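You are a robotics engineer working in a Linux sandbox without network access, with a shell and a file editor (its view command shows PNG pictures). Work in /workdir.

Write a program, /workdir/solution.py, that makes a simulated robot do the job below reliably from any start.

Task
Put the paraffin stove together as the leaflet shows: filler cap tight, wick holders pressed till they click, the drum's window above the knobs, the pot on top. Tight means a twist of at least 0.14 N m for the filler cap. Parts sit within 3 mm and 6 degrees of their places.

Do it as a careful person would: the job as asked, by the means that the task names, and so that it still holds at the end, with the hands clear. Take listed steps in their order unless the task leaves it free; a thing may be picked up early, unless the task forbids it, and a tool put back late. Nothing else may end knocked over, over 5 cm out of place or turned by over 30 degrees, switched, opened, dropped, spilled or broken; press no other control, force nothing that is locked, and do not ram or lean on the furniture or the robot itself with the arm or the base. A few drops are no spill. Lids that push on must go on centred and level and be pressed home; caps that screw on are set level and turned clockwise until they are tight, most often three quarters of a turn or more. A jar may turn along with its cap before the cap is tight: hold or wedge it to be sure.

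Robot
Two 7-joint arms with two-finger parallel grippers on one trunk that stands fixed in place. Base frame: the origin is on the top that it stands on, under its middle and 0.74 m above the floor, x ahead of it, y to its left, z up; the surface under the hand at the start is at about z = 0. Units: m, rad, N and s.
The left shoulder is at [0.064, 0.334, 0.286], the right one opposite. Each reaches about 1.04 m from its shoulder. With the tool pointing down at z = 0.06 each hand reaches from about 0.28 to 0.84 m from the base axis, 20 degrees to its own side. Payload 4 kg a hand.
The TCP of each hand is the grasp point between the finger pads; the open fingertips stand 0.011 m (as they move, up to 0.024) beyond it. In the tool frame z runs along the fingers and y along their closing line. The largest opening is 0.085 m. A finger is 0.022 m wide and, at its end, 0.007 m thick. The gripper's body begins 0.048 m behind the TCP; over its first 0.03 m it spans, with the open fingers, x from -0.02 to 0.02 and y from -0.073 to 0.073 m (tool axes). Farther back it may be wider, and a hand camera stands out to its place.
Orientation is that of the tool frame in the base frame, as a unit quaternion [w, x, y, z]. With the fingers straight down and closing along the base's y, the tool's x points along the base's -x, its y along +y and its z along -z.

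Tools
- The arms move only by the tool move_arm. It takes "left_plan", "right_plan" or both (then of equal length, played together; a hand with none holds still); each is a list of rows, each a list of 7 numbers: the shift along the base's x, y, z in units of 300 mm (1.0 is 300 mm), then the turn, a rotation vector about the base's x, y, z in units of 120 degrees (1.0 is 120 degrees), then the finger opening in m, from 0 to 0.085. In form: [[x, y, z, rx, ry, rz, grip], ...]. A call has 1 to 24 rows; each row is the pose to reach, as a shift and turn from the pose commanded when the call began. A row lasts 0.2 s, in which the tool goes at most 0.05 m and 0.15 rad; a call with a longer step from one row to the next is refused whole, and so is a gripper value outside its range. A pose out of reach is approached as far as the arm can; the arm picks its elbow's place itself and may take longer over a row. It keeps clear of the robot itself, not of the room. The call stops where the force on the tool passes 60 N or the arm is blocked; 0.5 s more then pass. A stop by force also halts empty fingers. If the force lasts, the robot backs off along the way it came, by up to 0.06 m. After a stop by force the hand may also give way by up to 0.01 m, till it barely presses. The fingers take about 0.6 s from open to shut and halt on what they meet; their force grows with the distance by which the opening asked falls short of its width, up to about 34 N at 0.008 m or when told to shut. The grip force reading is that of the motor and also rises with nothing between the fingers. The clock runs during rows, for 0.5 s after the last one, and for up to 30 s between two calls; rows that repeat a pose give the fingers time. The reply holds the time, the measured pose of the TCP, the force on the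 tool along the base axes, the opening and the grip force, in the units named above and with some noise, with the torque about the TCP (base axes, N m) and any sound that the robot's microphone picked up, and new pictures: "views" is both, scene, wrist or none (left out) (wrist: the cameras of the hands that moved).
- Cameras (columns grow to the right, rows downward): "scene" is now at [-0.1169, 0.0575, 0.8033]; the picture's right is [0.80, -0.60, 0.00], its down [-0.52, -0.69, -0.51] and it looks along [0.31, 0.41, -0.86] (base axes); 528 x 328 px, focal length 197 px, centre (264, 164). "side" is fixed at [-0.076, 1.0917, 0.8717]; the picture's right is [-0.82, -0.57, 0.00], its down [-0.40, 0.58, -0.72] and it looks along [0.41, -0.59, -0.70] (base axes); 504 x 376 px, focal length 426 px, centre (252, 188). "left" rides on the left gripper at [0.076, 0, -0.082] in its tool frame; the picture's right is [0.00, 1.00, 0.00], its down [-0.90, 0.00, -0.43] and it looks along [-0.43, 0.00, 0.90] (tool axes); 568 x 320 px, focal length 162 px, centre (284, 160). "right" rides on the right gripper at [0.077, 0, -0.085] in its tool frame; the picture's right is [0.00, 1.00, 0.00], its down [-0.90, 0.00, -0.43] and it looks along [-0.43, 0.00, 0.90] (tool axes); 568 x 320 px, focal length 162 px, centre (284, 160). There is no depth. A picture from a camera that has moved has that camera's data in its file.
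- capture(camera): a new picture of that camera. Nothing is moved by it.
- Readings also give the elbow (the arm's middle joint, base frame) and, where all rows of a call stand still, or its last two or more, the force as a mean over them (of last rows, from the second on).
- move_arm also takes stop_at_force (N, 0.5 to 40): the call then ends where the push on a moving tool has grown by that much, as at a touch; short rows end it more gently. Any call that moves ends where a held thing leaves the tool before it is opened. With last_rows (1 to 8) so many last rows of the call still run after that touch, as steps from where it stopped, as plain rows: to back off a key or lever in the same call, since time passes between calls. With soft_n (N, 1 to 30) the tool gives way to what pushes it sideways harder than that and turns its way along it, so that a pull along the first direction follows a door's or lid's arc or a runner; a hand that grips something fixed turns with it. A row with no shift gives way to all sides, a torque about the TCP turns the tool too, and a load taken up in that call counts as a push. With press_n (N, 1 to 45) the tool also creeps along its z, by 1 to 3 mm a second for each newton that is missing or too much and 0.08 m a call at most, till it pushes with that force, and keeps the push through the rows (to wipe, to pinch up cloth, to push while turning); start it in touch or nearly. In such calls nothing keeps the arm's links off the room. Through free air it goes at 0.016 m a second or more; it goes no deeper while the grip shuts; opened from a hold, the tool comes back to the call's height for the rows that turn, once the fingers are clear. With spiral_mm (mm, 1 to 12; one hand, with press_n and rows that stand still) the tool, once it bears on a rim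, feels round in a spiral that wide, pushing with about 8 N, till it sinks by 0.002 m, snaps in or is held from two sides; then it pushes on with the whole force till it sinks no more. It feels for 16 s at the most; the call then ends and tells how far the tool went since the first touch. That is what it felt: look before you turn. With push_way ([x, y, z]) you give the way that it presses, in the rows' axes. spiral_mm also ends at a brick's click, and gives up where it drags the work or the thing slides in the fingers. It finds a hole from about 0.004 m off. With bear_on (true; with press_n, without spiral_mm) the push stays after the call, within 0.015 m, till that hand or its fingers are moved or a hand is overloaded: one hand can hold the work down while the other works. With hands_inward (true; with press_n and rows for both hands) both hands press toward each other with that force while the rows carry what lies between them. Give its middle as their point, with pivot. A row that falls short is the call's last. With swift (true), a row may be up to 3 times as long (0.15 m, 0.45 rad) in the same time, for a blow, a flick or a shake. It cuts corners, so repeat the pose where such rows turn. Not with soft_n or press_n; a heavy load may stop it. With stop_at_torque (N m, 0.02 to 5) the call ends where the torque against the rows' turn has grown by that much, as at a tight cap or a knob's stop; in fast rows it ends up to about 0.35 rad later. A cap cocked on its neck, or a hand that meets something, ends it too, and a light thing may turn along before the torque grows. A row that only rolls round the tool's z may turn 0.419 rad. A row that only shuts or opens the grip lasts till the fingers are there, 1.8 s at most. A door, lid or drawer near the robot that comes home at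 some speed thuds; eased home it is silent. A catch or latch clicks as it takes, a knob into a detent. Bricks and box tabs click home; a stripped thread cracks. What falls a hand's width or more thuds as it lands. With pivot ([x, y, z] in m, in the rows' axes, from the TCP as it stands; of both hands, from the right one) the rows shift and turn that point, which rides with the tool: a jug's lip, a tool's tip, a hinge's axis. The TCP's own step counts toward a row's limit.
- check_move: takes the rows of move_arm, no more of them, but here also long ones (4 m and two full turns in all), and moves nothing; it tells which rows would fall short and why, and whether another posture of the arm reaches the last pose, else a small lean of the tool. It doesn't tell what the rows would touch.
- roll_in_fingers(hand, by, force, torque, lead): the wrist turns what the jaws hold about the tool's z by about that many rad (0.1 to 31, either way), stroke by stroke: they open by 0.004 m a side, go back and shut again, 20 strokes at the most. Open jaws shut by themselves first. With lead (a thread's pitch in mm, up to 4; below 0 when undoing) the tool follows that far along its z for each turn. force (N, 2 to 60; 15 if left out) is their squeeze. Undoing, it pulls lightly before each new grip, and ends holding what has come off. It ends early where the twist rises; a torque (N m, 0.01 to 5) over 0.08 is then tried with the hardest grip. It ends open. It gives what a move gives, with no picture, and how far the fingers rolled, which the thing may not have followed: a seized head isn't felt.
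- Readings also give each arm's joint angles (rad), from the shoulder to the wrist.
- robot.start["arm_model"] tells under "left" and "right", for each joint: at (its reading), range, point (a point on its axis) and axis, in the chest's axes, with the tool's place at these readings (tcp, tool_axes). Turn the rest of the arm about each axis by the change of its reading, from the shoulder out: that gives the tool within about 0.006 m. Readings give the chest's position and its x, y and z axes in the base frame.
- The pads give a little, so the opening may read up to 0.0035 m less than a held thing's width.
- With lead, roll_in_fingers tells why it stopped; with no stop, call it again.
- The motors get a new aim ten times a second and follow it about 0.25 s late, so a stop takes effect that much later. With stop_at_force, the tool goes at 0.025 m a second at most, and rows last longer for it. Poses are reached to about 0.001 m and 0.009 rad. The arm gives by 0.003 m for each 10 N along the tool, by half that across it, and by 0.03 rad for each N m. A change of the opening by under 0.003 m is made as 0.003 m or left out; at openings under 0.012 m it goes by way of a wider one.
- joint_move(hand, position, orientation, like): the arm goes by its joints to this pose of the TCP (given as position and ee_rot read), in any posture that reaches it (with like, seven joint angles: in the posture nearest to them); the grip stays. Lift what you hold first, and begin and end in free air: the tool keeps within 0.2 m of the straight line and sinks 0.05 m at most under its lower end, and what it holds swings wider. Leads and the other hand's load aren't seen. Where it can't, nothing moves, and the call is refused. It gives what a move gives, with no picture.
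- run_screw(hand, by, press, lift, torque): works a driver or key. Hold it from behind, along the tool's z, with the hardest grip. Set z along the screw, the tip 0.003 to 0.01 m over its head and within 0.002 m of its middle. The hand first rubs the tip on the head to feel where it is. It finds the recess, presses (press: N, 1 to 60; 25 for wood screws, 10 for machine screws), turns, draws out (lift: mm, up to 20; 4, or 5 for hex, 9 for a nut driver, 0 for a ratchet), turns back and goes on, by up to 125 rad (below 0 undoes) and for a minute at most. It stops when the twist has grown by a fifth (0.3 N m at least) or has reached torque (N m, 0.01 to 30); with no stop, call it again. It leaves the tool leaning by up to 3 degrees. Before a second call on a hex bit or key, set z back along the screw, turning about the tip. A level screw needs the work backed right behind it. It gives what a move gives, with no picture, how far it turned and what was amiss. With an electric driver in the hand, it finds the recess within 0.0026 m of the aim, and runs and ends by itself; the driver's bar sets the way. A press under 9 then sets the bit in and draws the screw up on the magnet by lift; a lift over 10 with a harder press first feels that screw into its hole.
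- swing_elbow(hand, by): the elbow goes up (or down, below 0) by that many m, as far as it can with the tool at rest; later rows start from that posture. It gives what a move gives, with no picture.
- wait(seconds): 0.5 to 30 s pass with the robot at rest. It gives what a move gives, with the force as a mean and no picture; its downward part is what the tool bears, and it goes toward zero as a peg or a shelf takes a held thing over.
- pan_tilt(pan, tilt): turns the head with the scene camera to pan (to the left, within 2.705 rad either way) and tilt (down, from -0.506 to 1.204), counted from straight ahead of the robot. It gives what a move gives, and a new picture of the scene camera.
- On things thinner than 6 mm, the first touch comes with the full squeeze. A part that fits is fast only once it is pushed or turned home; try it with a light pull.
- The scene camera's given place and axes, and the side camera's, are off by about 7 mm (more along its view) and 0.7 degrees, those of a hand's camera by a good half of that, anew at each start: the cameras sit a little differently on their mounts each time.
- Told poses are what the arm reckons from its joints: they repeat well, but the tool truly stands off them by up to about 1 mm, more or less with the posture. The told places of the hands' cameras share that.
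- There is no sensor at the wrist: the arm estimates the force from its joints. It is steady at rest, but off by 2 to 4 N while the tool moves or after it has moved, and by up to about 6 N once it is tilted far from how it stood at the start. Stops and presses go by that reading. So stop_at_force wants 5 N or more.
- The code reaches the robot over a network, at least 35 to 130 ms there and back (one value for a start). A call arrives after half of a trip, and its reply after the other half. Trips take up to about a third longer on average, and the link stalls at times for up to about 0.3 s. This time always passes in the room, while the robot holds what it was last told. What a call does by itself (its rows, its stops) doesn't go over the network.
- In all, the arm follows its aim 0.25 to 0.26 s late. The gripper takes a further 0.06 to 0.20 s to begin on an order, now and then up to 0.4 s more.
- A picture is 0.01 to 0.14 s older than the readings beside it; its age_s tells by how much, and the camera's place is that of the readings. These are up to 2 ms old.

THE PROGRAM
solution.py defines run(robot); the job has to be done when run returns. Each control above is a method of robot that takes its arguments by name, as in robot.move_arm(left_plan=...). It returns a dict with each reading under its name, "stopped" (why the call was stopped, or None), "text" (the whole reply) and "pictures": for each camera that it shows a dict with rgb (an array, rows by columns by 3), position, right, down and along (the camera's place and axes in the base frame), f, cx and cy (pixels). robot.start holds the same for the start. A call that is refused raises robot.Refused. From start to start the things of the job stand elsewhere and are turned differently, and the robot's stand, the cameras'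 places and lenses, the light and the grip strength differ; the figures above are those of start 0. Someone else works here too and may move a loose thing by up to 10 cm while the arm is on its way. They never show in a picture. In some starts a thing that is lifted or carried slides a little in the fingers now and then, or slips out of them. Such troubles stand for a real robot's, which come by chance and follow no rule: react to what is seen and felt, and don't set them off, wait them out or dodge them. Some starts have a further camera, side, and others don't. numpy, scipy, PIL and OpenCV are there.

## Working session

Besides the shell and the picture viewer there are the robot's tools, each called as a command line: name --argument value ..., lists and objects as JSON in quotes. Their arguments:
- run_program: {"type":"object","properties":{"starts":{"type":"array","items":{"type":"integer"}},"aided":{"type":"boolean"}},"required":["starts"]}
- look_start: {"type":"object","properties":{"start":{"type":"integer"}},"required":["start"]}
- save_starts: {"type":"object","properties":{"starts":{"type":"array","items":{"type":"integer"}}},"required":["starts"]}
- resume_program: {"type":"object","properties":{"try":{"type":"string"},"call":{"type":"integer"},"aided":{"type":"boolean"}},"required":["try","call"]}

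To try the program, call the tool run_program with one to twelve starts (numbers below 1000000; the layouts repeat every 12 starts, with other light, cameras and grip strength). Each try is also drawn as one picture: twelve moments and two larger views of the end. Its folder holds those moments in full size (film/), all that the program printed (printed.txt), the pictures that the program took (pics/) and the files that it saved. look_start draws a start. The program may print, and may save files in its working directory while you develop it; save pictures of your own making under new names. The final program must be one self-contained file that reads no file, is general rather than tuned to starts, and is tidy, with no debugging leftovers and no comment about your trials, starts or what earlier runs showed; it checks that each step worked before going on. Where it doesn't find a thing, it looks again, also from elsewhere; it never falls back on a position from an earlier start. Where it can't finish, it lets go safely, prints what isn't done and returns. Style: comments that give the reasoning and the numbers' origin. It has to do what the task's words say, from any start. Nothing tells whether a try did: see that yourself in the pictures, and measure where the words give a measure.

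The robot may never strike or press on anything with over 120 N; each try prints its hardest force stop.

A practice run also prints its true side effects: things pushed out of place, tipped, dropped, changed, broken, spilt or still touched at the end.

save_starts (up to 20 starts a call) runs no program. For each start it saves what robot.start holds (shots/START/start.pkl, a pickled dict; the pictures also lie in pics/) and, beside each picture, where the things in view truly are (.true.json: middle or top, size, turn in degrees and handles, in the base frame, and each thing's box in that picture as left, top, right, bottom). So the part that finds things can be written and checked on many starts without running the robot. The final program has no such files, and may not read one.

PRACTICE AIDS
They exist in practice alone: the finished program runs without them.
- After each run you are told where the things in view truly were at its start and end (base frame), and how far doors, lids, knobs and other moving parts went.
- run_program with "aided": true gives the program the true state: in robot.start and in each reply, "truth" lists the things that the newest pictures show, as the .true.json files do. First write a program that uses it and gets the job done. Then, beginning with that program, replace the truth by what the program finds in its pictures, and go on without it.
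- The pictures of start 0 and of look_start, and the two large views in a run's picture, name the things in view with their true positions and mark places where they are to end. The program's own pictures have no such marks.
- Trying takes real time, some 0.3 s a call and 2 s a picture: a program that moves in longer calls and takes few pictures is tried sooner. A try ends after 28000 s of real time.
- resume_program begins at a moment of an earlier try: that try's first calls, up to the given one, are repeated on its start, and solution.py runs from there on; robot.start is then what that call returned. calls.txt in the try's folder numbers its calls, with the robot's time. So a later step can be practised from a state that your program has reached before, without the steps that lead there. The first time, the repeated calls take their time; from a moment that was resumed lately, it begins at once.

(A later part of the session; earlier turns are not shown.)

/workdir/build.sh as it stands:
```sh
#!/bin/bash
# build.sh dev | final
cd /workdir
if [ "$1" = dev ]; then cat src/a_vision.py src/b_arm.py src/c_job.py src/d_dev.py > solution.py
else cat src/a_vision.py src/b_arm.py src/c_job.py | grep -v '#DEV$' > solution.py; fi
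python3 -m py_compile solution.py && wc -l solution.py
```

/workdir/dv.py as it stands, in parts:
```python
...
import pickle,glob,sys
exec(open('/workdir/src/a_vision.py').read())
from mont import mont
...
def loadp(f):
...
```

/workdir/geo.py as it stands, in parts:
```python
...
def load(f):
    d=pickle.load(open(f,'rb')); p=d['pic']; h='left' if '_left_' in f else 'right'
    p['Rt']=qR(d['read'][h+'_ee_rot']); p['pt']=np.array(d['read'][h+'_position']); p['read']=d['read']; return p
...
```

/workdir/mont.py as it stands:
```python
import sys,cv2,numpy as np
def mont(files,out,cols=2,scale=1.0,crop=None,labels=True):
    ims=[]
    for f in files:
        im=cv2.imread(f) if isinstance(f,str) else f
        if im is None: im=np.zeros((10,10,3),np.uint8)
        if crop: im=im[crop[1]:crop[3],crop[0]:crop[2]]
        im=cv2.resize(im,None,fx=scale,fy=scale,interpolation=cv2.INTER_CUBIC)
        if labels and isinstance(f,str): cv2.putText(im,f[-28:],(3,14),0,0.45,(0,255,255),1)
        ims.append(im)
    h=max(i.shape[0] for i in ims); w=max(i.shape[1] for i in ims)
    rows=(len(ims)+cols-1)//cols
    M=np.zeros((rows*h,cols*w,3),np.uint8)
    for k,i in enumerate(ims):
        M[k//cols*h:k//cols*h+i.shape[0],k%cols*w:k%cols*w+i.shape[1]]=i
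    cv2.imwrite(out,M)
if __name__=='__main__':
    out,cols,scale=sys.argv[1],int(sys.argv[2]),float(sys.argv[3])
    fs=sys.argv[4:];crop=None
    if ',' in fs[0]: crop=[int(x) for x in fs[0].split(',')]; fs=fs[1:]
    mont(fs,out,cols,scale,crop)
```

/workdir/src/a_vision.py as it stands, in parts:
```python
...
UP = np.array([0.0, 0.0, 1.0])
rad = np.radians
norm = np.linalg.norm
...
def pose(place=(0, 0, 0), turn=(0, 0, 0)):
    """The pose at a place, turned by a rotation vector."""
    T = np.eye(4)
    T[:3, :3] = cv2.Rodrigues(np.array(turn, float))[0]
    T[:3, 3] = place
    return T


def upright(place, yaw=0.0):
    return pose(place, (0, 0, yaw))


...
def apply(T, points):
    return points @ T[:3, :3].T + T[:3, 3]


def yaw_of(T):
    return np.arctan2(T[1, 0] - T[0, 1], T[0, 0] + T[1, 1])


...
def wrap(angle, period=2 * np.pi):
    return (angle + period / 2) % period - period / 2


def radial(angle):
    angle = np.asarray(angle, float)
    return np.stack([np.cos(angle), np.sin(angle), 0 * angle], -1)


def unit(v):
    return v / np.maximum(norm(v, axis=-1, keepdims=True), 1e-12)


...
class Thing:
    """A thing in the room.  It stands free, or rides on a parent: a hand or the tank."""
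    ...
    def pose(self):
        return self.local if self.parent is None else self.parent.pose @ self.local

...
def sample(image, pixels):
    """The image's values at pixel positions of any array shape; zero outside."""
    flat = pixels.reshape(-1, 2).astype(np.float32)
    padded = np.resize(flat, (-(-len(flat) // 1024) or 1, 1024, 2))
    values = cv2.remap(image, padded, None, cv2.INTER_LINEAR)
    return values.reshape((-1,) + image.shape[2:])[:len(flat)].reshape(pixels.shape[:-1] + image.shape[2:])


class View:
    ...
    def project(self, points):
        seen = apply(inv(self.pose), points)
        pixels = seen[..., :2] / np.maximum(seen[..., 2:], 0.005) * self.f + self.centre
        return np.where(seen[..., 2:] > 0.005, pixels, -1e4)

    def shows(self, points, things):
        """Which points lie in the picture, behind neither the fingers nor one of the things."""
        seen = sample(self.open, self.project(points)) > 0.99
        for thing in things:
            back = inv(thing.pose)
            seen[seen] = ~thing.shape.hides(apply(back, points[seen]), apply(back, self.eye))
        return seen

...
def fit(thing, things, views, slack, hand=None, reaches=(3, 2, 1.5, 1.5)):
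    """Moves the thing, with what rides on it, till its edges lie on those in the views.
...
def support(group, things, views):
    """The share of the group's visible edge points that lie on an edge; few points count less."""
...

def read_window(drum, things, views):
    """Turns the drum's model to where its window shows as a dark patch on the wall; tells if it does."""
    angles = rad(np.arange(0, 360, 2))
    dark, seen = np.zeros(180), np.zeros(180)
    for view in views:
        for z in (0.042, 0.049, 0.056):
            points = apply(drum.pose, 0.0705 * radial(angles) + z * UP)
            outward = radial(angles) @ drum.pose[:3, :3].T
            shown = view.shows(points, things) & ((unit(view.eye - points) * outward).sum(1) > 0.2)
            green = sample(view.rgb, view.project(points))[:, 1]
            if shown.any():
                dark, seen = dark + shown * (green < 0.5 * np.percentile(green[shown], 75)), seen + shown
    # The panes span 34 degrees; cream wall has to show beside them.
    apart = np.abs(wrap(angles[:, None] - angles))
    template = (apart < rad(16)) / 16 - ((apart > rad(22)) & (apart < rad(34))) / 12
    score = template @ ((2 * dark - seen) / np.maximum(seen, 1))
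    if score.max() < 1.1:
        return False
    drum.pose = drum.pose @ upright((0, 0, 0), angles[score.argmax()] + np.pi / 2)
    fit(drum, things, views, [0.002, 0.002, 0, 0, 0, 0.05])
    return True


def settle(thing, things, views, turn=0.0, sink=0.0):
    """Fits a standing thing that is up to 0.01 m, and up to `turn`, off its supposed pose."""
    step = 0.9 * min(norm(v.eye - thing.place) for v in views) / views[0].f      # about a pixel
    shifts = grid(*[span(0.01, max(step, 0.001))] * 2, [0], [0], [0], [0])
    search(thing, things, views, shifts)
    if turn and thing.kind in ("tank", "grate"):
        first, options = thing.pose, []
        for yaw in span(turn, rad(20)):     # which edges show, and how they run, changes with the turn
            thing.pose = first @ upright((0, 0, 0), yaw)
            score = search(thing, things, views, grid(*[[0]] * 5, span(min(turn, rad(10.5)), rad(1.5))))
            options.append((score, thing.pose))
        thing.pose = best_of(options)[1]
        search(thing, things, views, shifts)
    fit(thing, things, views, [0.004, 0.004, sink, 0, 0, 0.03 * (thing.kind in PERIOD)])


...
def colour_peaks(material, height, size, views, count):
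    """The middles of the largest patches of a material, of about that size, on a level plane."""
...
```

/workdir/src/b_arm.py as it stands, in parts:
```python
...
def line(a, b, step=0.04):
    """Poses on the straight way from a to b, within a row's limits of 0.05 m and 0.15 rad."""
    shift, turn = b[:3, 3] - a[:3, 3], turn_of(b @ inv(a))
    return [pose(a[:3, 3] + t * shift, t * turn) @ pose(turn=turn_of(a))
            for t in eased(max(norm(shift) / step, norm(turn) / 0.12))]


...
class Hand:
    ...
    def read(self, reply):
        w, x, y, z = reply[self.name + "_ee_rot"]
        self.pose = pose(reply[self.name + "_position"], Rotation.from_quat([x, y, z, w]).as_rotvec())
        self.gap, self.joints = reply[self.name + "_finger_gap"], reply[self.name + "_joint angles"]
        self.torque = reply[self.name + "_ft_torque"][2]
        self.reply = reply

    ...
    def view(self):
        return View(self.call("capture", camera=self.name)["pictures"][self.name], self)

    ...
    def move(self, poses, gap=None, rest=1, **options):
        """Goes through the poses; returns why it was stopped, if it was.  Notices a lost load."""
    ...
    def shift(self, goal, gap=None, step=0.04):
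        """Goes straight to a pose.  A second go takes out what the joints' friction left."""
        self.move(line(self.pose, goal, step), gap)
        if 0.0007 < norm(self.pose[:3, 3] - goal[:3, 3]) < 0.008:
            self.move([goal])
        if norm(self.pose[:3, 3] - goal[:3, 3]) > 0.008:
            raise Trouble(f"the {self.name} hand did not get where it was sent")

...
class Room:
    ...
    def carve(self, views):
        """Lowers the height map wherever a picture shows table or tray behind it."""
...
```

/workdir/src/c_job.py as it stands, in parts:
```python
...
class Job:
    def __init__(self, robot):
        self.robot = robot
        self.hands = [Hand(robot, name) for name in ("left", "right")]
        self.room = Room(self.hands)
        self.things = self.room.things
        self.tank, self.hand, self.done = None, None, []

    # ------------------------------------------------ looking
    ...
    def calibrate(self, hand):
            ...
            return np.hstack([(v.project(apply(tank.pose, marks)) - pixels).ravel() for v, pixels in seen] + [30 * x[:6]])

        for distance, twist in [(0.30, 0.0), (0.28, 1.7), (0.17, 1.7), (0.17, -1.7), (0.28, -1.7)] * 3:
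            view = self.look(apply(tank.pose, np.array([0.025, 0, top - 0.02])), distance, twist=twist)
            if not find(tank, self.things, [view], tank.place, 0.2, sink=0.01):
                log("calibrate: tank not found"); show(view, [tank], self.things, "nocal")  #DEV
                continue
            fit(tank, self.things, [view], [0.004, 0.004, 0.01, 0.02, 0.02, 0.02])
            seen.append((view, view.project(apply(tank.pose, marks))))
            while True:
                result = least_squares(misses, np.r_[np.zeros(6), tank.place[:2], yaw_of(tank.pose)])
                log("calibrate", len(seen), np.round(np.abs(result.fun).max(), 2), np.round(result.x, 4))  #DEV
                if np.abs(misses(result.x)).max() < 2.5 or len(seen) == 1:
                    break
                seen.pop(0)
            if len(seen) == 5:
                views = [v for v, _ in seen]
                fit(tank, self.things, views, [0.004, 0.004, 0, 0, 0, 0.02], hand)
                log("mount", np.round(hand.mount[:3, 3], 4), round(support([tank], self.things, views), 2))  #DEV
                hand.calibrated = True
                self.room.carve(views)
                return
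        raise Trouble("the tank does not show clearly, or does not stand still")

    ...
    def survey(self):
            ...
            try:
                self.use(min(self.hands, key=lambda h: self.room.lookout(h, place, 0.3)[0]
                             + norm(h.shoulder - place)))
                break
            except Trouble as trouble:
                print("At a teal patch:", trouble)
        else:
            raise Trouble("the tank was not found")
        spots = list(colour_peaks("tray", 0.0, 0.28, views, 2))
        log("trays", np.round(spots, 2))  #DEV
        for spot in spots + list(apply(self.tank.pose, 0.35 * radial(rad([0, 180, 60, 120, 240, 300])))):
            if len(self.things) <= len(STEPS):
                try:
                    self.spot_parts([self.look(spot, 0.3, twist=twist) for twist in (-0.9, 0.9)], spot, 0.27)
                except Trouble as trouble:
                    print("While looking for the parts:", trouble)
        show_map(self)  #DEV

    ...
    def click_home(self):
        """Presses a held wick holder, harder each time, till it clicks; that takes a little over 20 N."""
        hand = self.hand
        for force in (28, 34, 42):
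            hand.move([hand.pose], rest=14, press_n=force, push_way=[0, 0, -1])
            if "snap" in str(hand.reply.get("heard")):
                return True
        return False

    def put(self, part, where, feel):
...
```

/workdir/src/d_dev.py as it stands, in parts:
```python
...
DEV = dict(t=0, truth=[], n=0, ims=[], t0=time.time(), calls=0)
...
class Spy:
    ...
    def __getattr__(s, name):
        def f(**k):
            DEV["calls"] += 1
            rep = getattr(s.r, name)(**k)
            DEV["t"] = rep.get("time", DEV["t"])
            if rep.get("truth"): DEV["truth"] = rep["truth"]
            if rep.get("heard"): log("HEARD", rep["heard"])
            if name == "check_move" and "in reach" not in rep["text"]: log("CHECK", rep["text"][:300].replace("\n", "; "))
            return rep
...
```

```bash
cd /workdir && python3 - <<'E'
s=open('src/b_arm.py').read()
s=s.replace('''        """Goes straight to a pose.  A second go takes out what the joints' friction left."""
        self.move(line(self.pose, goal, step), gap)
        if 0.0007 < norm(self.pose[:3, 3] - goal[:3, 3]) < 0.008:
''','''        """Goes straight to a pose.  A second go takes out what friction, or a press before, left over."""
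        self.move(line(self.pose, goal, step), gap)
        if 0.0007 < norm(self.pose[:3, 3] - goal[:3, 3]) < 0.02:
''')
open('src/b_arm.py','w').write(s)
s=open('src/c_job.py').read()
s=s.replace('''            seen.append((view, view.project(apply(tank.pose, marks))))
''','''            seen.append((view, view.project(apply(tank.pose, marks))))
''')
s=s.replace('''                seen.pop(0)
            if len(seen) == 5:
''','''                seen.pop(0)
            self.room.carve([view])
            if len(seen) == 5:
''')
s=s.replace('''                self.room.carve(views)
                return
''','''                self.overviews += views
                return
''')
s=s.replace('''        self.tank, self.hand, self.done = None, None, []
''','''        self.tank, self.hand, self.done, self.overviews = None, None, [], []
''')
s=s.replace('''        spots = list(colour_peaks("tray", 0.0, 0.28, views, 2))
''','''        spots = [spot for spot in colour_peaks("tray", 0.0, 0.28, views + self.overviews, 4)
                 if norm(spot - self.tank.place) < 0.7]
''')
s=s.replace('''            if "snap" in str(hand.reply.get("heard")):
                return True
        return False
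''','''            clicked = "snap" in str(hand.reply.get("heard"))
            if clicked:
                break
        hand.move([hand.pose], rest=4, press_n=4, push_way=[0, 0, -1])     # eases off, so that the arm won't spring
        return clicked
''')
open('src/c_job.py','w').write(s)
s=open('src/d_dev.py').read()
s=s.replace('''            if rep.get("truth")''','''            open("replies.txt", "a").write("== c%d %s %s\\n%s\\n" % (DEV["calls"], name, {a: b for a, b in k.items() if "plan" not in a}, rep["text"]))
            if rep.get("truth")''')
open('src/d_dev.py','w').write(s)
E
./build.sh dev
```

```text
1486 solution.py
```

run_program --starts '[1]' --aided true

```text
start 1: the program ran to its end; ended at 513 s after 303 calls; force stops 0; side effects: none; picture: runs/012_start1/film.png
truly, at the start (base frame, m): stove tank middle [0.307, 0.464, 0.039], turned -95.0 degrees; flame cap middle [0.301, 0.219, 0.034], turned -89.0 degrees; flame cap middle [0.302, 0.149, 0.034], turned -89.0 degrees; flame cap middle [0.303, 0.079, 0.034], turned -89.0 degrees; stove drum middle [0.392, 0.842, 0.061], turned -33.0 degrees; pot grate middle [0.268, 0.723, 0.017], turned -83.0 degrees; stone dizi pot middle [0.403, 0.108, 0.06], turned -89.0 degrees; wick holder middle [0.226, 0.218, 0.024], turned -89.0 degrees; wick holder middle [0.227, 0.148, 0.024], turned -89.0 degrees; wick holder middle [0.228, 0.078, 0.024], turned -89.0 degrees; filler cap middle [0.264, 0.021, 0.017], turned -89.0 degrees; stove leaflet middle [0.66, 0.4, 0.133], turned -91.0 degrees; right stove tray middle [0.358, 0.126, 0.007], turned -89.0 degrees; left stove tray middle [0.351, 0.785, 0.007], turned -83.0 degrees; yellow t-shirt middle [0.201, -0.159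, 0.033], its own corners (two of the hem, then the upper outer ends) [[0.137, -0.154, 0.001], [0.175, -0.164, 0.001], [0.226, -0.252, 0.001], [0.151, -0.08, 0.001]], the middle of its top edge [0.298, -0.175, 0.002], 22% lying open
truly, at the end (base frame, m): stove tank middle [0.306, 0.464, 0.039], turned -95.0 degrees; flame cap middle [0.295, 0.466, 0.083], turned -34.0 degrees; flame cap middle [0.302, 0.53, 0.083], turned -15.0 degrees; flame cap middle [0.354, 0.493, 0.083], turned -14.0 degrees; stove drum middle [0.392, 0.842, 0.061], turned -33.0 degrees; pot grate middle [0.268, 0.723, 0.017], turned -83.0 degrees; stone dizi pot middle [0.403, 0.108, 0.06], turned -89.0 degrees; wick holder middle [0.295, 0.466, 0.068], turned -45.0 degrees; wick holder middle [0.353, 0.493, 0.068], turned -92.0 degrees; wick holder middle [0.301, 0.53, 0.068], turned 7.0 degrees; filler cap middle [0.306, 0.371, 0.073], turned 157.0 degrees; folded red t-shirt middle [0.151, -0.54, 0.01], turned -91.0 degrees; left stove tray middle [0.351, 0.785, 0.007], turned -83.0 degrees
Trying again: the fingers met something on their way to the wick holder.
Stopped: the drum's window was not seen. Not done: drum, grate, pot
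```

```bash
cd /workdir/runs/012_start1 && grep -v '^~' log.txt | grep -vE "calibrate|found|track tank" | cut -c1-200 | sed 's/yaw -*0.0 //'
```

```text
   42.7 c16 mount [ 0.0768  0.0015 -0.0886] 0.8
   42.7 c16 trays [[0.37 0.13 0.  ]
 [0.39 0.83 0.  ]]
   87.6 c34 plan wick holder left 2.3 lean 10
   97.5 c37 track wick holder [0.227  0.1483 0.006 ] moved [0.6 0.2 0. ] 0.79 TRUE d[-0.   0.3  0. ] tilt 0 z 0.006
  105.7 c45    TRUE d[-25.  -14.7   0. ] tilt 0 z 0.006
  105.7 c45 plan wick holder left 2.4 lean 10
  108.5 c47 track wick holder [0.2516 0.1628 0.006 ] moved [24.6 14.6  0. ] 0.76 TRUE d[-0.4 -0.2  0. ] tilt 0 z 0.006
  108.5 c47 plan wick holder left 6.7 lean 10
  110.9 c49 track wick holder [0.2515 0.1629 0.006 ] moved [-0.1  0.1  0. ] 0.79 TRUE d[-0.5 -0.1  0. ] tilt 0 z 0.006
  117.2 c54 shut 0.032 0.93 TRUE d[-1.2  0.2  0. ] tilt 0 z 0.006
  119.1 c55 put 3.0 twist -0.4
  123.0 c57 hold [0.55, 0.52, 0.45] [0. 0. 0.] [0. 0. 0.] TRUE d[-0.6 -0.3  0.3] tilt 0 z 0.108
  125.0 c60 hold [0.57, 0.52, 0.47] [0. 0. 0.] [0. 0. 0.] TRUE d[-1.3  0.3 -0.6] tilt 0 z 0.084
  127.8 c61 down wick holder left 8.7 off [-1.   0.2]
  131.4 c62 HEARD snap
  136.5 c67 inspect wick holder [ 0.1 -0.1  0.5] tilt 0.1 turn 0.0 0.72 TRUE d[-0.3  0.1  0.5] tilt 0 z 0.05
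  136.5 c67 plan wick holder left 2.3 lean 10
  141.4 c69 track wick holder [0.228  0.0781 0.006 ] moved [0.6 0.2 0. ] 0.81 TRUE d[0.  0.1 0. ] tilt 0 z 0.006
  147.0 c74 shut 0.0304 0.75 TRUE d[-0.7  0.5  0. ] tilt 0 z 0.006
  148.9 c75 put 2.0 twist 1.0
  153.8 c77 hold [0.84, 0.8] [0. 0. 0.] [ 0. -0. -0.] TRUE d[-0.3 -1.2  0.2] tilt 0 z 0.116
  155.8 c80 hold [0.79, 0.73] [0. 0. 0.] [ 0. -0. -0.] TRUE d[-0.5 -1.3  0.1] tilt 0 z 0.084
  158.4 c81 down wick holder left 7.4 off [ 0.2 -1.3]
  162.0 c82 HEARD snap
  167.5 c87 inspect wick holder [-0.1 -0.7  0.8] tilt 0.3 turn 0.0 0.67 TRUE d[-0.5 -0.   0.8] tilt 0 z 0.05
  167.5 c87 plan wick holder left 5.8 lean 20
  173.0 c89 track wick holder [0.2257 0.2175 0.006 ] moved [ 0.4 -0.7  0. ] 0.82 TRUE d[-0.3 -0.5  0. ] tilt 0 z 0.006
  178.6 c94 shut 0.0317 0.59 TRUE d[-1.9  0.2  0. ] tilt 0 z 0.006
  180.4 c95 put 3.1 twist 0.2
  183.1 c97 hold [0.65, 0.58, 0.5] [0. 0. 0.] [ 0.  0. -0.] TRUE d[-0.9 -0.3 -0.3] tilt 0 z 0.116
  185.3 c100 hold [0.5, 0.45, 0.39] [0. 0. 0.] [ 0.  0. -0.] TRUE d[-0.8 -1.2 -0.3] tilt 0 z 0.084
  188.2 c101 down wick holder left 9.4 off [-1.  -0.8]
  191.8 c102 HEARD snap
  196.0 c106 inspect wick holder [ 0.3 -0.2  0.3] tilt 0.3 turn 0.0 0.75 TRUE d[-0.5 -0.4  0.3] tilt 0 z 0.05
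  196.0 c106 plan filler cap left 0.5 lean 10
  203.7 c109 track filler cap [0.264  0.0224 0.006 ] moved [1.  2.5 0. ] 0.75 TRUE d[-0.   1.4 -0.5] tilt 0 z 0.006
  204.8 c111 track filler cap [0.2638 0.0221 0.006 ] moved [-0.2 -0.3  0. ] 0.77 TRUE d[-0.2  1.1 -0.5] tilt 0 z 0.006
  210.6 c116 shut 0.0326 0.88 TRUE d[ 0.1  0.9 -0.5] tilt 0 z 0.006
  212.5 c117 put 0.0 twist -0.2
  216.6 c119 hold [0.93, 0.93] [-1.4 -0.3  2.2] [ 0.6  0.8 -0.1] TRUE d[-3.2  0.9 -1.9] tilt 0 z 0.111
  219.5 c123 hold [0.51, 0.51, 0.38] [-0.1  0.4 -2.1] [-0.3 -2.8  0. ] TRUE d[-2.  -0.  -0.3] tilt 1 z 0.079
  223.5 c126 down filler cap left -0.0 off [-1.6 -0.6]
  227.1 c130 inspect filler cap [ 0.2 -1.1 -0.4] tilt 0.2 turn 0.0 0.73 TRUE d[-1.4 -0.1 -0.9] tilt 0 z 0.067
  227.1 c130 stroke left 4.1 lean 10 120
  244.6 c139   turn None -0.1 0.09 [0.1, 0.06, 0.08] [3.3, -0.3, 2.7]
  252.9 c144   open [0.06, 0.07, 0.08] turned 120 TRUE d[-1.  -0.3  0.5] tilt 0 z 0.066 TRUE d[ 0.4 -1.   0. ] yaw 0.6 tilt 0 z 0.0
  264.7 c151   turn None -0.09 -0.03 [-0.05, -0.05, -0.02] [3.4, 4.1, 0.0]
  272.6 c156   open [-0.04, -0.05, -0.04] turned 240 TRUE d[-1.2 -0.1  1.5] tilt 0 z 0.066 TRUE d[ 0.3 -0.8  0. ] yaw 0.6 tilt 0 z 0.0
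  283.4 c162   turn None 0.0 0.14 [0.12, 0.1, 0.07] [0.8, -0.4, 3.8]
  291.3 c167   open [0.08, 0.07, 0.08] turned 360 TRUE d[-0.9 -0.3  1.5] tilt 0 z 0.065 TRUE d[ 0.3 -0.9  0. ] yaw 0.7 tilt 0 z 0.0
  302.8 c173   turn None -0.11 0.11 [0.11, 0.1, 0.08] [1.9, -0.7, 4.1]
  311.6 c178   open [0.07, 0.07, 0.07] turned 481 TRUE d[-1.1 -0.2  2.5] tilt 0 z 0.064 TRUE d[ 0.3 -0.8  0. ] yaw 0.6 tilt 0 z 0.0
  322.4 c184   turn None 0.0 -0.06 [-0.03, -0.05, -0.05] [3.9, 1.1, 2.8]
  330.9 c189   open [-0.04, -0.05, -0.04] turned 601 TRUE d[-1.5 -0.1  3.5] tilt 0 z 0.064 TRUE d[ 0.2 -0.8  0. ] yaw 0.4 tilt 0 z 0.0
  342.2 c195   turn None -0.12 0.09 [0.08, 0.04, 0.06] [3.8, -0.7, 2.9]
  350.5 c200   open [0.08, 0.07, 0.09] turned 721 TRUE d[-0.4 -0.1  3.5] tilt 0 z 0.063 TRUE d[ 0.3 -0.8  0. ] yaw 0.4 tilt 0 z 0.0
  362.6 c207   turn None -0.07 -0.06 [-0.05, -0.06, -0.04] [5.0, -1.5, 2.5]
  371.1 c212   open [-0.06, -0.06, -0.08] turned 841 TRUE d[-0.6  0.   4.5] tilt 0 z 0.062 TRUE d[ 1.3 -0.6  0. ] yaw 0.3 tilt 0 z 0.0
  378.7 c216 move l [0.308 0.371 0.092] err [1.1 2.3 0. ] F [-1.1, 1.9, -0.7] gap 0.0326 q [-0.1  0.4  0.   2.3  0.   0.7  0.1] tw -0.1 {'stop_at_torque': 0.3} stopped in row 12 (left hand): the torqu
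  381.9 c219   turn stopped in row 12 (left hand): the torque grew by the amount 0.05 -0.17 [-0.16, -0.14, -0.1] [-1.8, 2.3, -1.3]
  388.4 c224   open [0.0, 0.02, 0.02] turned 906 TRUE d[-0.9 -0.   4.5] tilt 0 z 0.062 TRUE d[ 0.9 -0.7  0. ] yaw 0.4 tilt 0 z 0.0
  392.9 c227 move l [0.308 0.374 0.092] err [0.8 5.  0.8] F [1.7, -0.5, 0.1] gap 0.0323 q [-0.2  0.4  0.2  2.3 -0.3  0.6 -0.4] tw 0.5 {'stop_at_torque': 0.3} stopped in row 4 (left hand): the torque g
  396.1 c230   turn stopped in row 4 (left hand): the torque grew by the amount  -0.04 -0.15 [-0.12, -0.11, -0.08] [0.8, -0.7, 0.1]
  400.9 c235   open [0.01, 0.02, 0.02] turned 918 TRUE d[-1.3 -0.1  4.5] tilt 0 z 0.062 TRUE d[ 0.8 -0.7  0. ] yaw 0.2 tilt 0 z 0.0
  402.6 c236 plan flame cap left 0.3 lean 0
  409.5 c238 track flame cap [0.3027 0.0796 0.006 ] moved [0.3 0.8 0. ] 0.76 TRUE d[-0.3  0.6 -0.5] tilt 0 z 0.006
  415.6 c243 shut 0.04 0.71 TRUE d[-0.4  0.2 -0.5] tilt 0 z 0.006
  417.5 c244 put 0.3 twist -0.1
  422.0 c246 hold [0.6, 0.69, 0.61] [-0.5 -0.4  0.4] [0.  0.4 0. ] TRUE d[-0.8 -0.1 -0.5] tilt 0 z 0.115
  423.5 c249 hold [0.8, 0.77] [0. 0. 0.] [-0. -0. -0.] TRUE d[-1.1 -0.6 -0.3] tilt 0 z 0.092
  426.8 c250 down flame cap left -0.5 off [0.  0.4]
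  430.5 c254 inspect flame cap [-0.1  1.3  0.7] tilt 0.6 turn 0.0 0.77 TRUE d[-0.2 -0.1  0.2] tilt 0 z 0.055
  430.5 c254 plan flame cap left 0.3 lean 0
  436.0 c256 track flame cap [0.3019 0.149  0.006 ] moved [ 0.2 -0.4  0. ] 0.76 TRUE d[-0.1  0.  -0.5] tilt 0 z 0.006
  442.1 c261 shut 0.04 0.8 TRUE d[-0.2 -0.2 -0.5] tilt 0 z 0.006
  444.0 c262 put 0.3 twist -0.4
  448.0 c264 hold [0.8, 0.83] [-0.3  0.2  0.2] [-0.6  0.3 -0. ] TRUE d[-1.4  0.4 -0.4] tilt 0 z 0.139
  450.0 c267 hold [0.88, 0.81] [0. 0. 0.] [ 0. -0. -0.] TRUE d[-1.3  0.1 -0.1] tilt 1 z 0.092
  453.3 c268 down flame cap left -0.2 off [ 0.5 -0. ]
  456.8 c272 inspect flame cap [-0.6  1.2  0.2] tilt 1.0 turn 0.0 0.76 TRUE d[-0.5 -0.1 -0.3] tilt 0 z 0.055
  456.8 c272 plan flame cap left 0.6 lean 10
  460.7 c274 track flame cap [0.3011 0.2187 0.006 ] moved [-0.2  0.3  0. ] 0.83 TRUE d[ 0.1 -0.3 -0.5] tilt 0 z 0.006
  466.9 c279 shut 0.04 0.83 TRUE d[ 0.2 -0.  -0.5] tilt 0 z 0.006
  468.8 c280 put 0.3 twist 0.2
  471.9 c282 hold [0.64, 0.64, 0.61] [0.  0.1 0.4] [-0.5  0.7  0.1] TRUE d[-1.  -0.5 -0.9] tilt 0 z 0.14
  475.1 c286 hold [0.9, 0.83] [0. 0. 0.] [ 0.  0. -0.] TRUE d[-0.5 -0.6  0.3] tilt 1 z 0.091
  478.3 c287 down flame cap left 0.1 off [0.3 0.4]
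  482.1 c291 inspect flame cap [-1.8  0.8  3.5] tilt 1.6 turn 0.0 0.88 TRUE d[1.6 1.5 2.9] tilt 0 z 0.055
  487.3 c293 track drum [0.3919 0.842  0.006 ] moved [-0.1 -0.5  0. ] 0.85 TRUE d[-0.1 -0.   0. ] yaw 32.9 tilt 0 z 0.006
  495.1 c296 track drum [0.3919 0.8419 0.006 ] moved [ 0.  -0.1  0. ] 0.63 TRUE d[-0.1 -0.1  0. ] yaw 32.9 tilt 0 z 0.006
  495.1 c296 route left 192.8 (0, 0, 0.06, 192.8, 3.84)
  500.5 c298 track drum [0.3926 0.8425 0.006 ] moved [0.7 0.6 0. ] 0.88 TRUE d[0.6 0.5 0. ] yaw 32.9 tilt 0 z 0.006
  504.1 c300 track drum [0.3923 0.8422 0.006 ] moved [-0.2 -0.3  0. ] 0.82 TRUE d[0.3 0.2 0. ] yaw 32.9 tilt 0 z 0.006
  504.1 c300 route left 69.4 (0, 0, 0.072, 69.4, 2.62)
  504.1 c300 route left 11.8 (0, 0, 0.109, 11.8, 1.92)
  509.7 c302 track drum [0.3919 0.8427 0.006 ] moved [-0.4  0.5  0. ] 0.9 TRUE d[-0.1  0.7  0. ] yaw 32.9 tilt 0 z 0.006
  512.9 c303 END real 426 s, cpu 41 s
```

```bash
cd /workdir/runs/012_start1 && awk '$2+0>=95 && $2+0<=106' log.txt | grep -E "move " | cut -c1-200; grep -A14 -E "^== c(62|63|64) " replies.txt | grep -vE "right_|chest|elbow|joint" | cut -c1-300; ls o | tail -12 | tr '\n' ' '; grep -E "look|move " log.txt | tail -16 | cut -c1-150; cd /workdir; python3 mont.py /tmp/m.png 2 0.6 runs/012_start1/o/00[12]*.jpg $(ls runs/012_start1/o/*drum.jpg)
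```

```text
~  95.9 c35 move l [0.228 0.146 0.14 ] err [-0.5 -0.6 -0.4] F [0.8, 1.7, -0.3] gap 0.055 q [ 0.4  0.3 -0.4  2.2  0.1  0.8 -0.4] tw 0.2  
~  97.5 c36 move l [0.229 0.148 0.104] err [1.1 1.  0.6] F [1.5, 0.5, 1.0] gap 0.055 q [ 0.5  0.4 -0.4  2.3  0.1  0.7 -0.4] tw 0.2  
~  99.2 c39 move l [0.228 0.147 0.073] err [-0.2  0.1 -0.4] F [0.3, -0.3, 1.2] gap 0.055 q [ 0.5  0.5 -0.4  2.3  0.2  0.6 -0.5] tw 0.2  
~ 101.0 c40 move l [0.228 0.148 0.062] err [-0.9  0.2 22.9] F [0.4, 0.5, 4.5] gap 0.0557 q [ 0.5  0.5 -0.3  2.3  0.2  0.5 -0.5] tw 0.2 {'stop_at_force': 12} stopped in row 6 (left hand): the force on 
~ 102.4 c41 move l [0.228 0.147 0.061] err [-0.6 -0.2 22.4] F [0.9, 0.6, 4.7] gap 0.0557 q [ 0.5  0.5 -0.3  2.3  0.2  0.5 -0.5] tw 0.2 {'stop_at_force': 12} stopped in row 4 (left hand): the force on 
~ 103.2 c42 move l [0.228 0.147 0.062] err [-0.2 -0.1  0.5] F [-0.1, 1.5, 5.7] gap 0.0557 q [ 0.5  0.5 -0.3  2.3  0.2  0.5 -0.5] tw 0.2  
~ 104.7 c43 move l [0.228 0.146 0.126] err [ 0.6 -0.5 -1. ] F [0.6, 1.0, -1.1] gap 0.055 q [ 0.4  0.3 -0.4  2.2  0.1  0.8 -0.4] tw 0.2  
~ 105.7 c44 move l [0.228 0.147 0.127] err [ 0.   0.1 -0.1] F [0.9, 0.7, -0.7] gap 0.055 q [ 0.4  0.3 -0.4  2.2  0.1  0.8 -0.4] tw 0.2  
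== c62 move_arm {'press_n': 28, 'push_way': [0, 0, -1]}
time: 131.4
left_position: [0.3562, 0.4926, 0.0796]
left_ee_rot: [-0.002, 0.996, -0.037, -0.086]
left_contact_force: [-3.6, -2.0, 28.9]
left_mean force: [-2.46, -1.3, 22.27]
left_ft_torque: [-0.24, 0.28, -0.09]
left_finger_gap: 0.032
left_finger_force: 32.0
--
== c63 move_arm {'press_n': 4, 'push_way': [0, 0, -1]}
time: 132.9
left_position: [0.3562, 0.4926, 0.0796]
left_ee_rot: [-0.002, 0.996, -0.037, -0.086]
left_contact_force: [0.9, 0.0, 4.5]
left_mean force: [0.58, -0.07, 6.63]
left_ft_torque: [-0.18, 0.12, -0.12]
left_finger_gap: 0.032
left_finger_force: 31.3
--
== c64 move_arm {}
time: 133.9
left_position: [0.3561, 0.4929, 0.0786]
left_ee_rot: [-0.002, 0.996, -0.037, -0.086]
left_contact_force: [1.4, -0.1, 1.5]
left_mean force: [1.17, 0.0, 2.6]
left_ft_torque: [-0.13, 0.14, -0.02]
left_finger_gap: 0.0467
left_finger_force: 0.1
041_inspect.jpg 041_inspect.pkl 042_drum.jpg 042_drum.pkl 043_drum.jpg 043_drum.pkl 044_drum.jpg 044_drum.pkl 045_drum.jpg 045_drum.pkl 046_drum.jpg 046_drum.pkl ~ 481.1 c289 move l [0.296 0.467 0.167] err [-0.1  0.8 -0. ] F [0.4, -0.4, -0.4] gap 0.056 q [-0.3  0.3  0.3  2.1 -0.1  1.  -0.1] tw 0.2  
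~ 482.1 c290 move l [0.296 0.466 0.167] err [ 0.  -0.6 -0. ] F [0.8, 0.3, 0.0] gap 0.056 q [-0.3  0.3  0.3  2.1 -0.1  1.  -0.1] tw 0.2  
~ 482.1 c291 look [0.392 0.843 0.066] 0.24 0.5
~ 487.3 c292 move l [0.324 0.727 0.149] err [ 0.1 -0.  -0.2] F [-0.7, -0.5, -0.9] gap 0.0851 q [-0.9  0.4  0.   2.4 -0.2 -0.3  0.1] tw -0.1  
~ 487.3 c293 look [0.392 0.842 0.066] 0.24 0.2
~ 493.1 c294 move l [0.411 0.785 0.2  ] err [ 0.5  0.5 -0.3] F [-1.1, 1.5, 0.0] gap 0.0851 q [-0.9  0.9 -0.3  1.   0.6  1.5  1. ] tw -1.1  
~ 495.1 c295 move l [0.43  0.798 0.212] err [-0.6 -0.2 -0.1] F [-1.4, 2.9, -1.0] gap 0.0851 q [-0.7  0.8 -0.3  1.2  0.9  1.4  1.1] tw -1.2  
~ 495.1 c296 look [0.392 0.842 0.066] 0.24 0.7
~ 495.1 c296 look [0.392 0.842 0.066] 0.24 0.9
~ 500.5 c297 move l [0.261 0.866 0.15 ] err [0.4 0.1 0.1] F [2.3, -2.0, -1.0] gap 0.0851 q [-2.   1.  -0.8  1.3 -0.   1.   1.6] tw -2.1  
~ 500.5 c298 look [0.393 0.842 0.066] 0.24 2.7
~ 504.1 c299 move l [0.398 0.841 0.223] err [ 0.3 -0.4 -0.2] F [-0.6, 1.8, 0.8] gap 0.0851 q [-0.9  0.9 -0.3  0.7  0.6  1.7  1.1] tw -1.2  
~ 504.1 c300 look [0.392 0.842 0.066] 0.24 2.9
~ 504.1 c300 look [0.392 0.842 0.066] 0.24 3.1
~ 509.7 c301 move l [0.39  0.821 0.222] err [-0.7  0.6 -0. ] F [0.7, 0.2, -0.4] gap 0.0851 q [-1.1  0.9 -0.2  0.8  0.1  1.6 -0.6] tw 0.5  
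~ 512.9 c303 move l [0.224 0.62  0.36 ] err [-0.1 -0.6 -0.1] F [1.8, -0.3, -0.5] gap 0.0851 q [-1.3  0.1 -0.3  1.6  0.   1.5 -0. ] tw 0.0  
```

View /tmp/m.png

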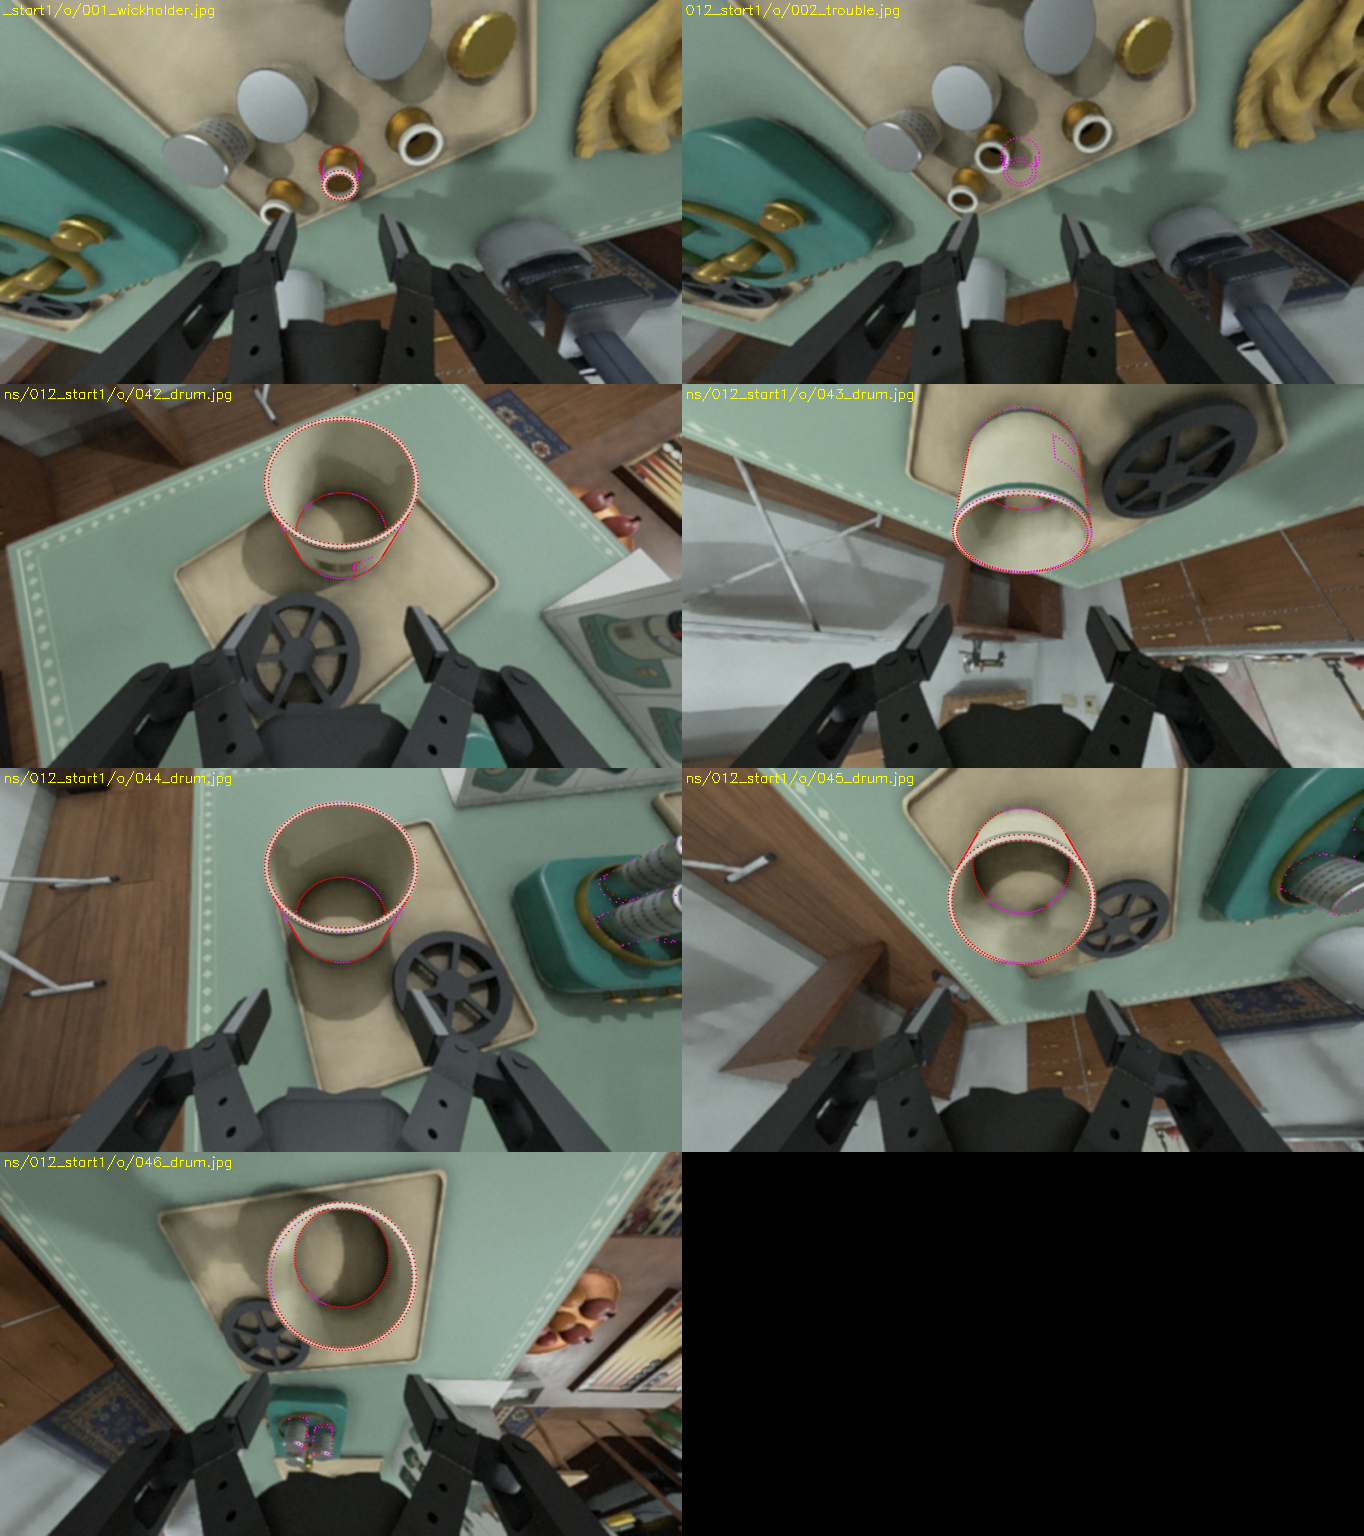

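```bash
cd /workdir && python3 - <<'E'
import json,glob,numpy as np
for s in range(12):
    L={}
    for f in glob.glob(f'shots/{s}/pics/*.true.json'):
        d=json.load(open(f))
        for t in (d if isinstance(d,list) else d.get('things',d)):
            L[t['name']]=t
    g=lambda n:[v for k,v in L.items() if k.endswith(n)]
    dr,tk=g('drum'),g('tank')
    if dr and tk: print(s,'drum',dr[0]['centre'][:2],'window faces',round((dr[0]['yaw']-90+180)%360-180),'knobs face',round((tk[0]['yaw']-90+180)%360-180))
E
python3 - <<'E'
s=open('/workdir/src/a_vision.py').read()
a=s.index('def read_window');b=s.index('def settle')
s=s[:a]+'''def read_window(drum, things, views):
    """Turns the drum's model to where its window shows as a dark patch on the wall; tells if it does.

    If it doesn't, the window is supposed in the middle of the wall's unseen part.
    """
    angles = rad(np.arange(0, 360, 2))
    outward = radial(angles) @ drum.pose[:3, :3].T
    dark, seen = np.zeros(180), np.zeros(180)
    for view in views:
        # Each spot is compared with the bare wall above it, which has the same light.
        points = [apply(drum.pose, 0.0705 * radial(angles) + z * UP) for z in (0.084, 0.042, 0.049, 0.056)]
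        wall, *greens = sample(view.rgb, view.project(np.array(points)))[..., 1] + 1
        for spots, green in zip(points[1:], greens):
            shown = view.shows(spots, things) & view.shows(points[0], things)
            shown &= (unit(view.eye - spots) * outward).sum(1) > 0.2
            dark, seen = dark + shown * np.clip((0.85 - green / wall) / 0.2, 0, 1), seen + shown
    # The panes span 34 degrees; cream wall has to show beside them.
    apart = np.abs(wrap(angles[:, None] - angles))
    template = (apart < rad(15)) / 15 - ((apart > rad(23)) & (apart < rad(35))) / 12
    score = template @ ((2 * dark - seen) / np.maximum(seen, 1))
    found = score.max() > 1.2
    if not found:
        score = np.cos(apart) @ (seen == 0)
    drum.pose = drum.pose @ upright((0, 0, 0), angles[score.argmax()] + np.pi / 2)
    if found:
        fit(drum, things, views, [0.002, 0.002, 0, 0, 0, 0.05])
    return found


'''+s[b:]
open('/workdir/src/a_vision.py','w').write(s)
E
cat > t1.py <<'E'
from dv import *
for f in sorted(glob.glob('runs/012_start1/o/*drum.pkl')):
    v,things=loadp(f);d=[t for t in things if t.kind=='drum'][0]
    print(f,read_window(d,things,[v]),np.degrees(yaw_of(d.pose)))
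for f in sorted(glob.glob('runs/010_start1/o/*.pkl')):
    v,things=loadp(f);d=Thing('drum',upright((.392,.842,.006)));things=[d]
    settle(d,things,[v])
    print(f,read_window(d,things,[v]),np.degrees(yaw_of(d.pose)).round(1),round(support([d],things,[v]),2))
E
python3 t1.py
```

```text
0 drum [0.426, 0.844] window faces -128 knobs face 168
1 drum [0.392, 0.842] window faces -123 knobs face 175
2 drum [0.378, 0.405] window faces -134 knobs face 164
3 drum [0.427, 0.841] window faces -135 knobs face -170
4 drum [0.884, -0.12] window faces 127 knobs face 79
5 drum [0.409, 0.788] window faces -126 knobs face 178
6 drum [0.453, 0.824] window faces -133 knobs face -170
7 drum [0.351, 0.409] window faces -126 knobs face -153
8 drum [0.403, 0.867] window faces -118 knobs face -173
9 drum [0.407, 0.821] window faces -131 knobs face -176
10 drum [0.357, 0.849] window faces -137 knobs face 176
11 drum [0.412, 0.484] window faces -136 knobs face -172
runs/012_start1/o/042_drum.pkl True -36.74983271200014
runs/012_start1/o/043_drum.pkl False -140.0727224360642
runs/012_start1/o/044_drum.pkl False 79.92633137344926
runs/012_start1/o/045_drum.pkl False 91.92589316792005
runs/012_start1/o/046_drum.pkl False 91.92531010120311
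runs/010_start1/o/001_nocal.pkl False 143.9 0.7
runs/010_start1/o/002_nocal.pkl False 92.0 0.0
runs/010_start1/o/003_nocal.pkl False 92.0 0.0
runs/010_start1/o/004_nocal.pkl True -30.3 0.6
runs/010_start1/o/005_nocal.pkl True -30.1 0.74
runs/010_start1/o/006_nocal.pkl False 92.0 0.0
runs/010_start1/o/007_nocal.pkl False 92.0 0.0
runs/010_start1/o/008_nocal.pkl False 92.0 0.0
runs/010_start1/o/009_nocal.pkl True -31.1 0.6
runs/010_start1/o/010_nocal.pkl False 92.0 0.0
runs/010_start1/o/011_nocal.pkl False 92.0 0.0
runs/010_start1/o/012_nocal.pkl False 92.0 0.0
runs/010_start1/o/013_nocal.pkl False 92.0 0.0
```

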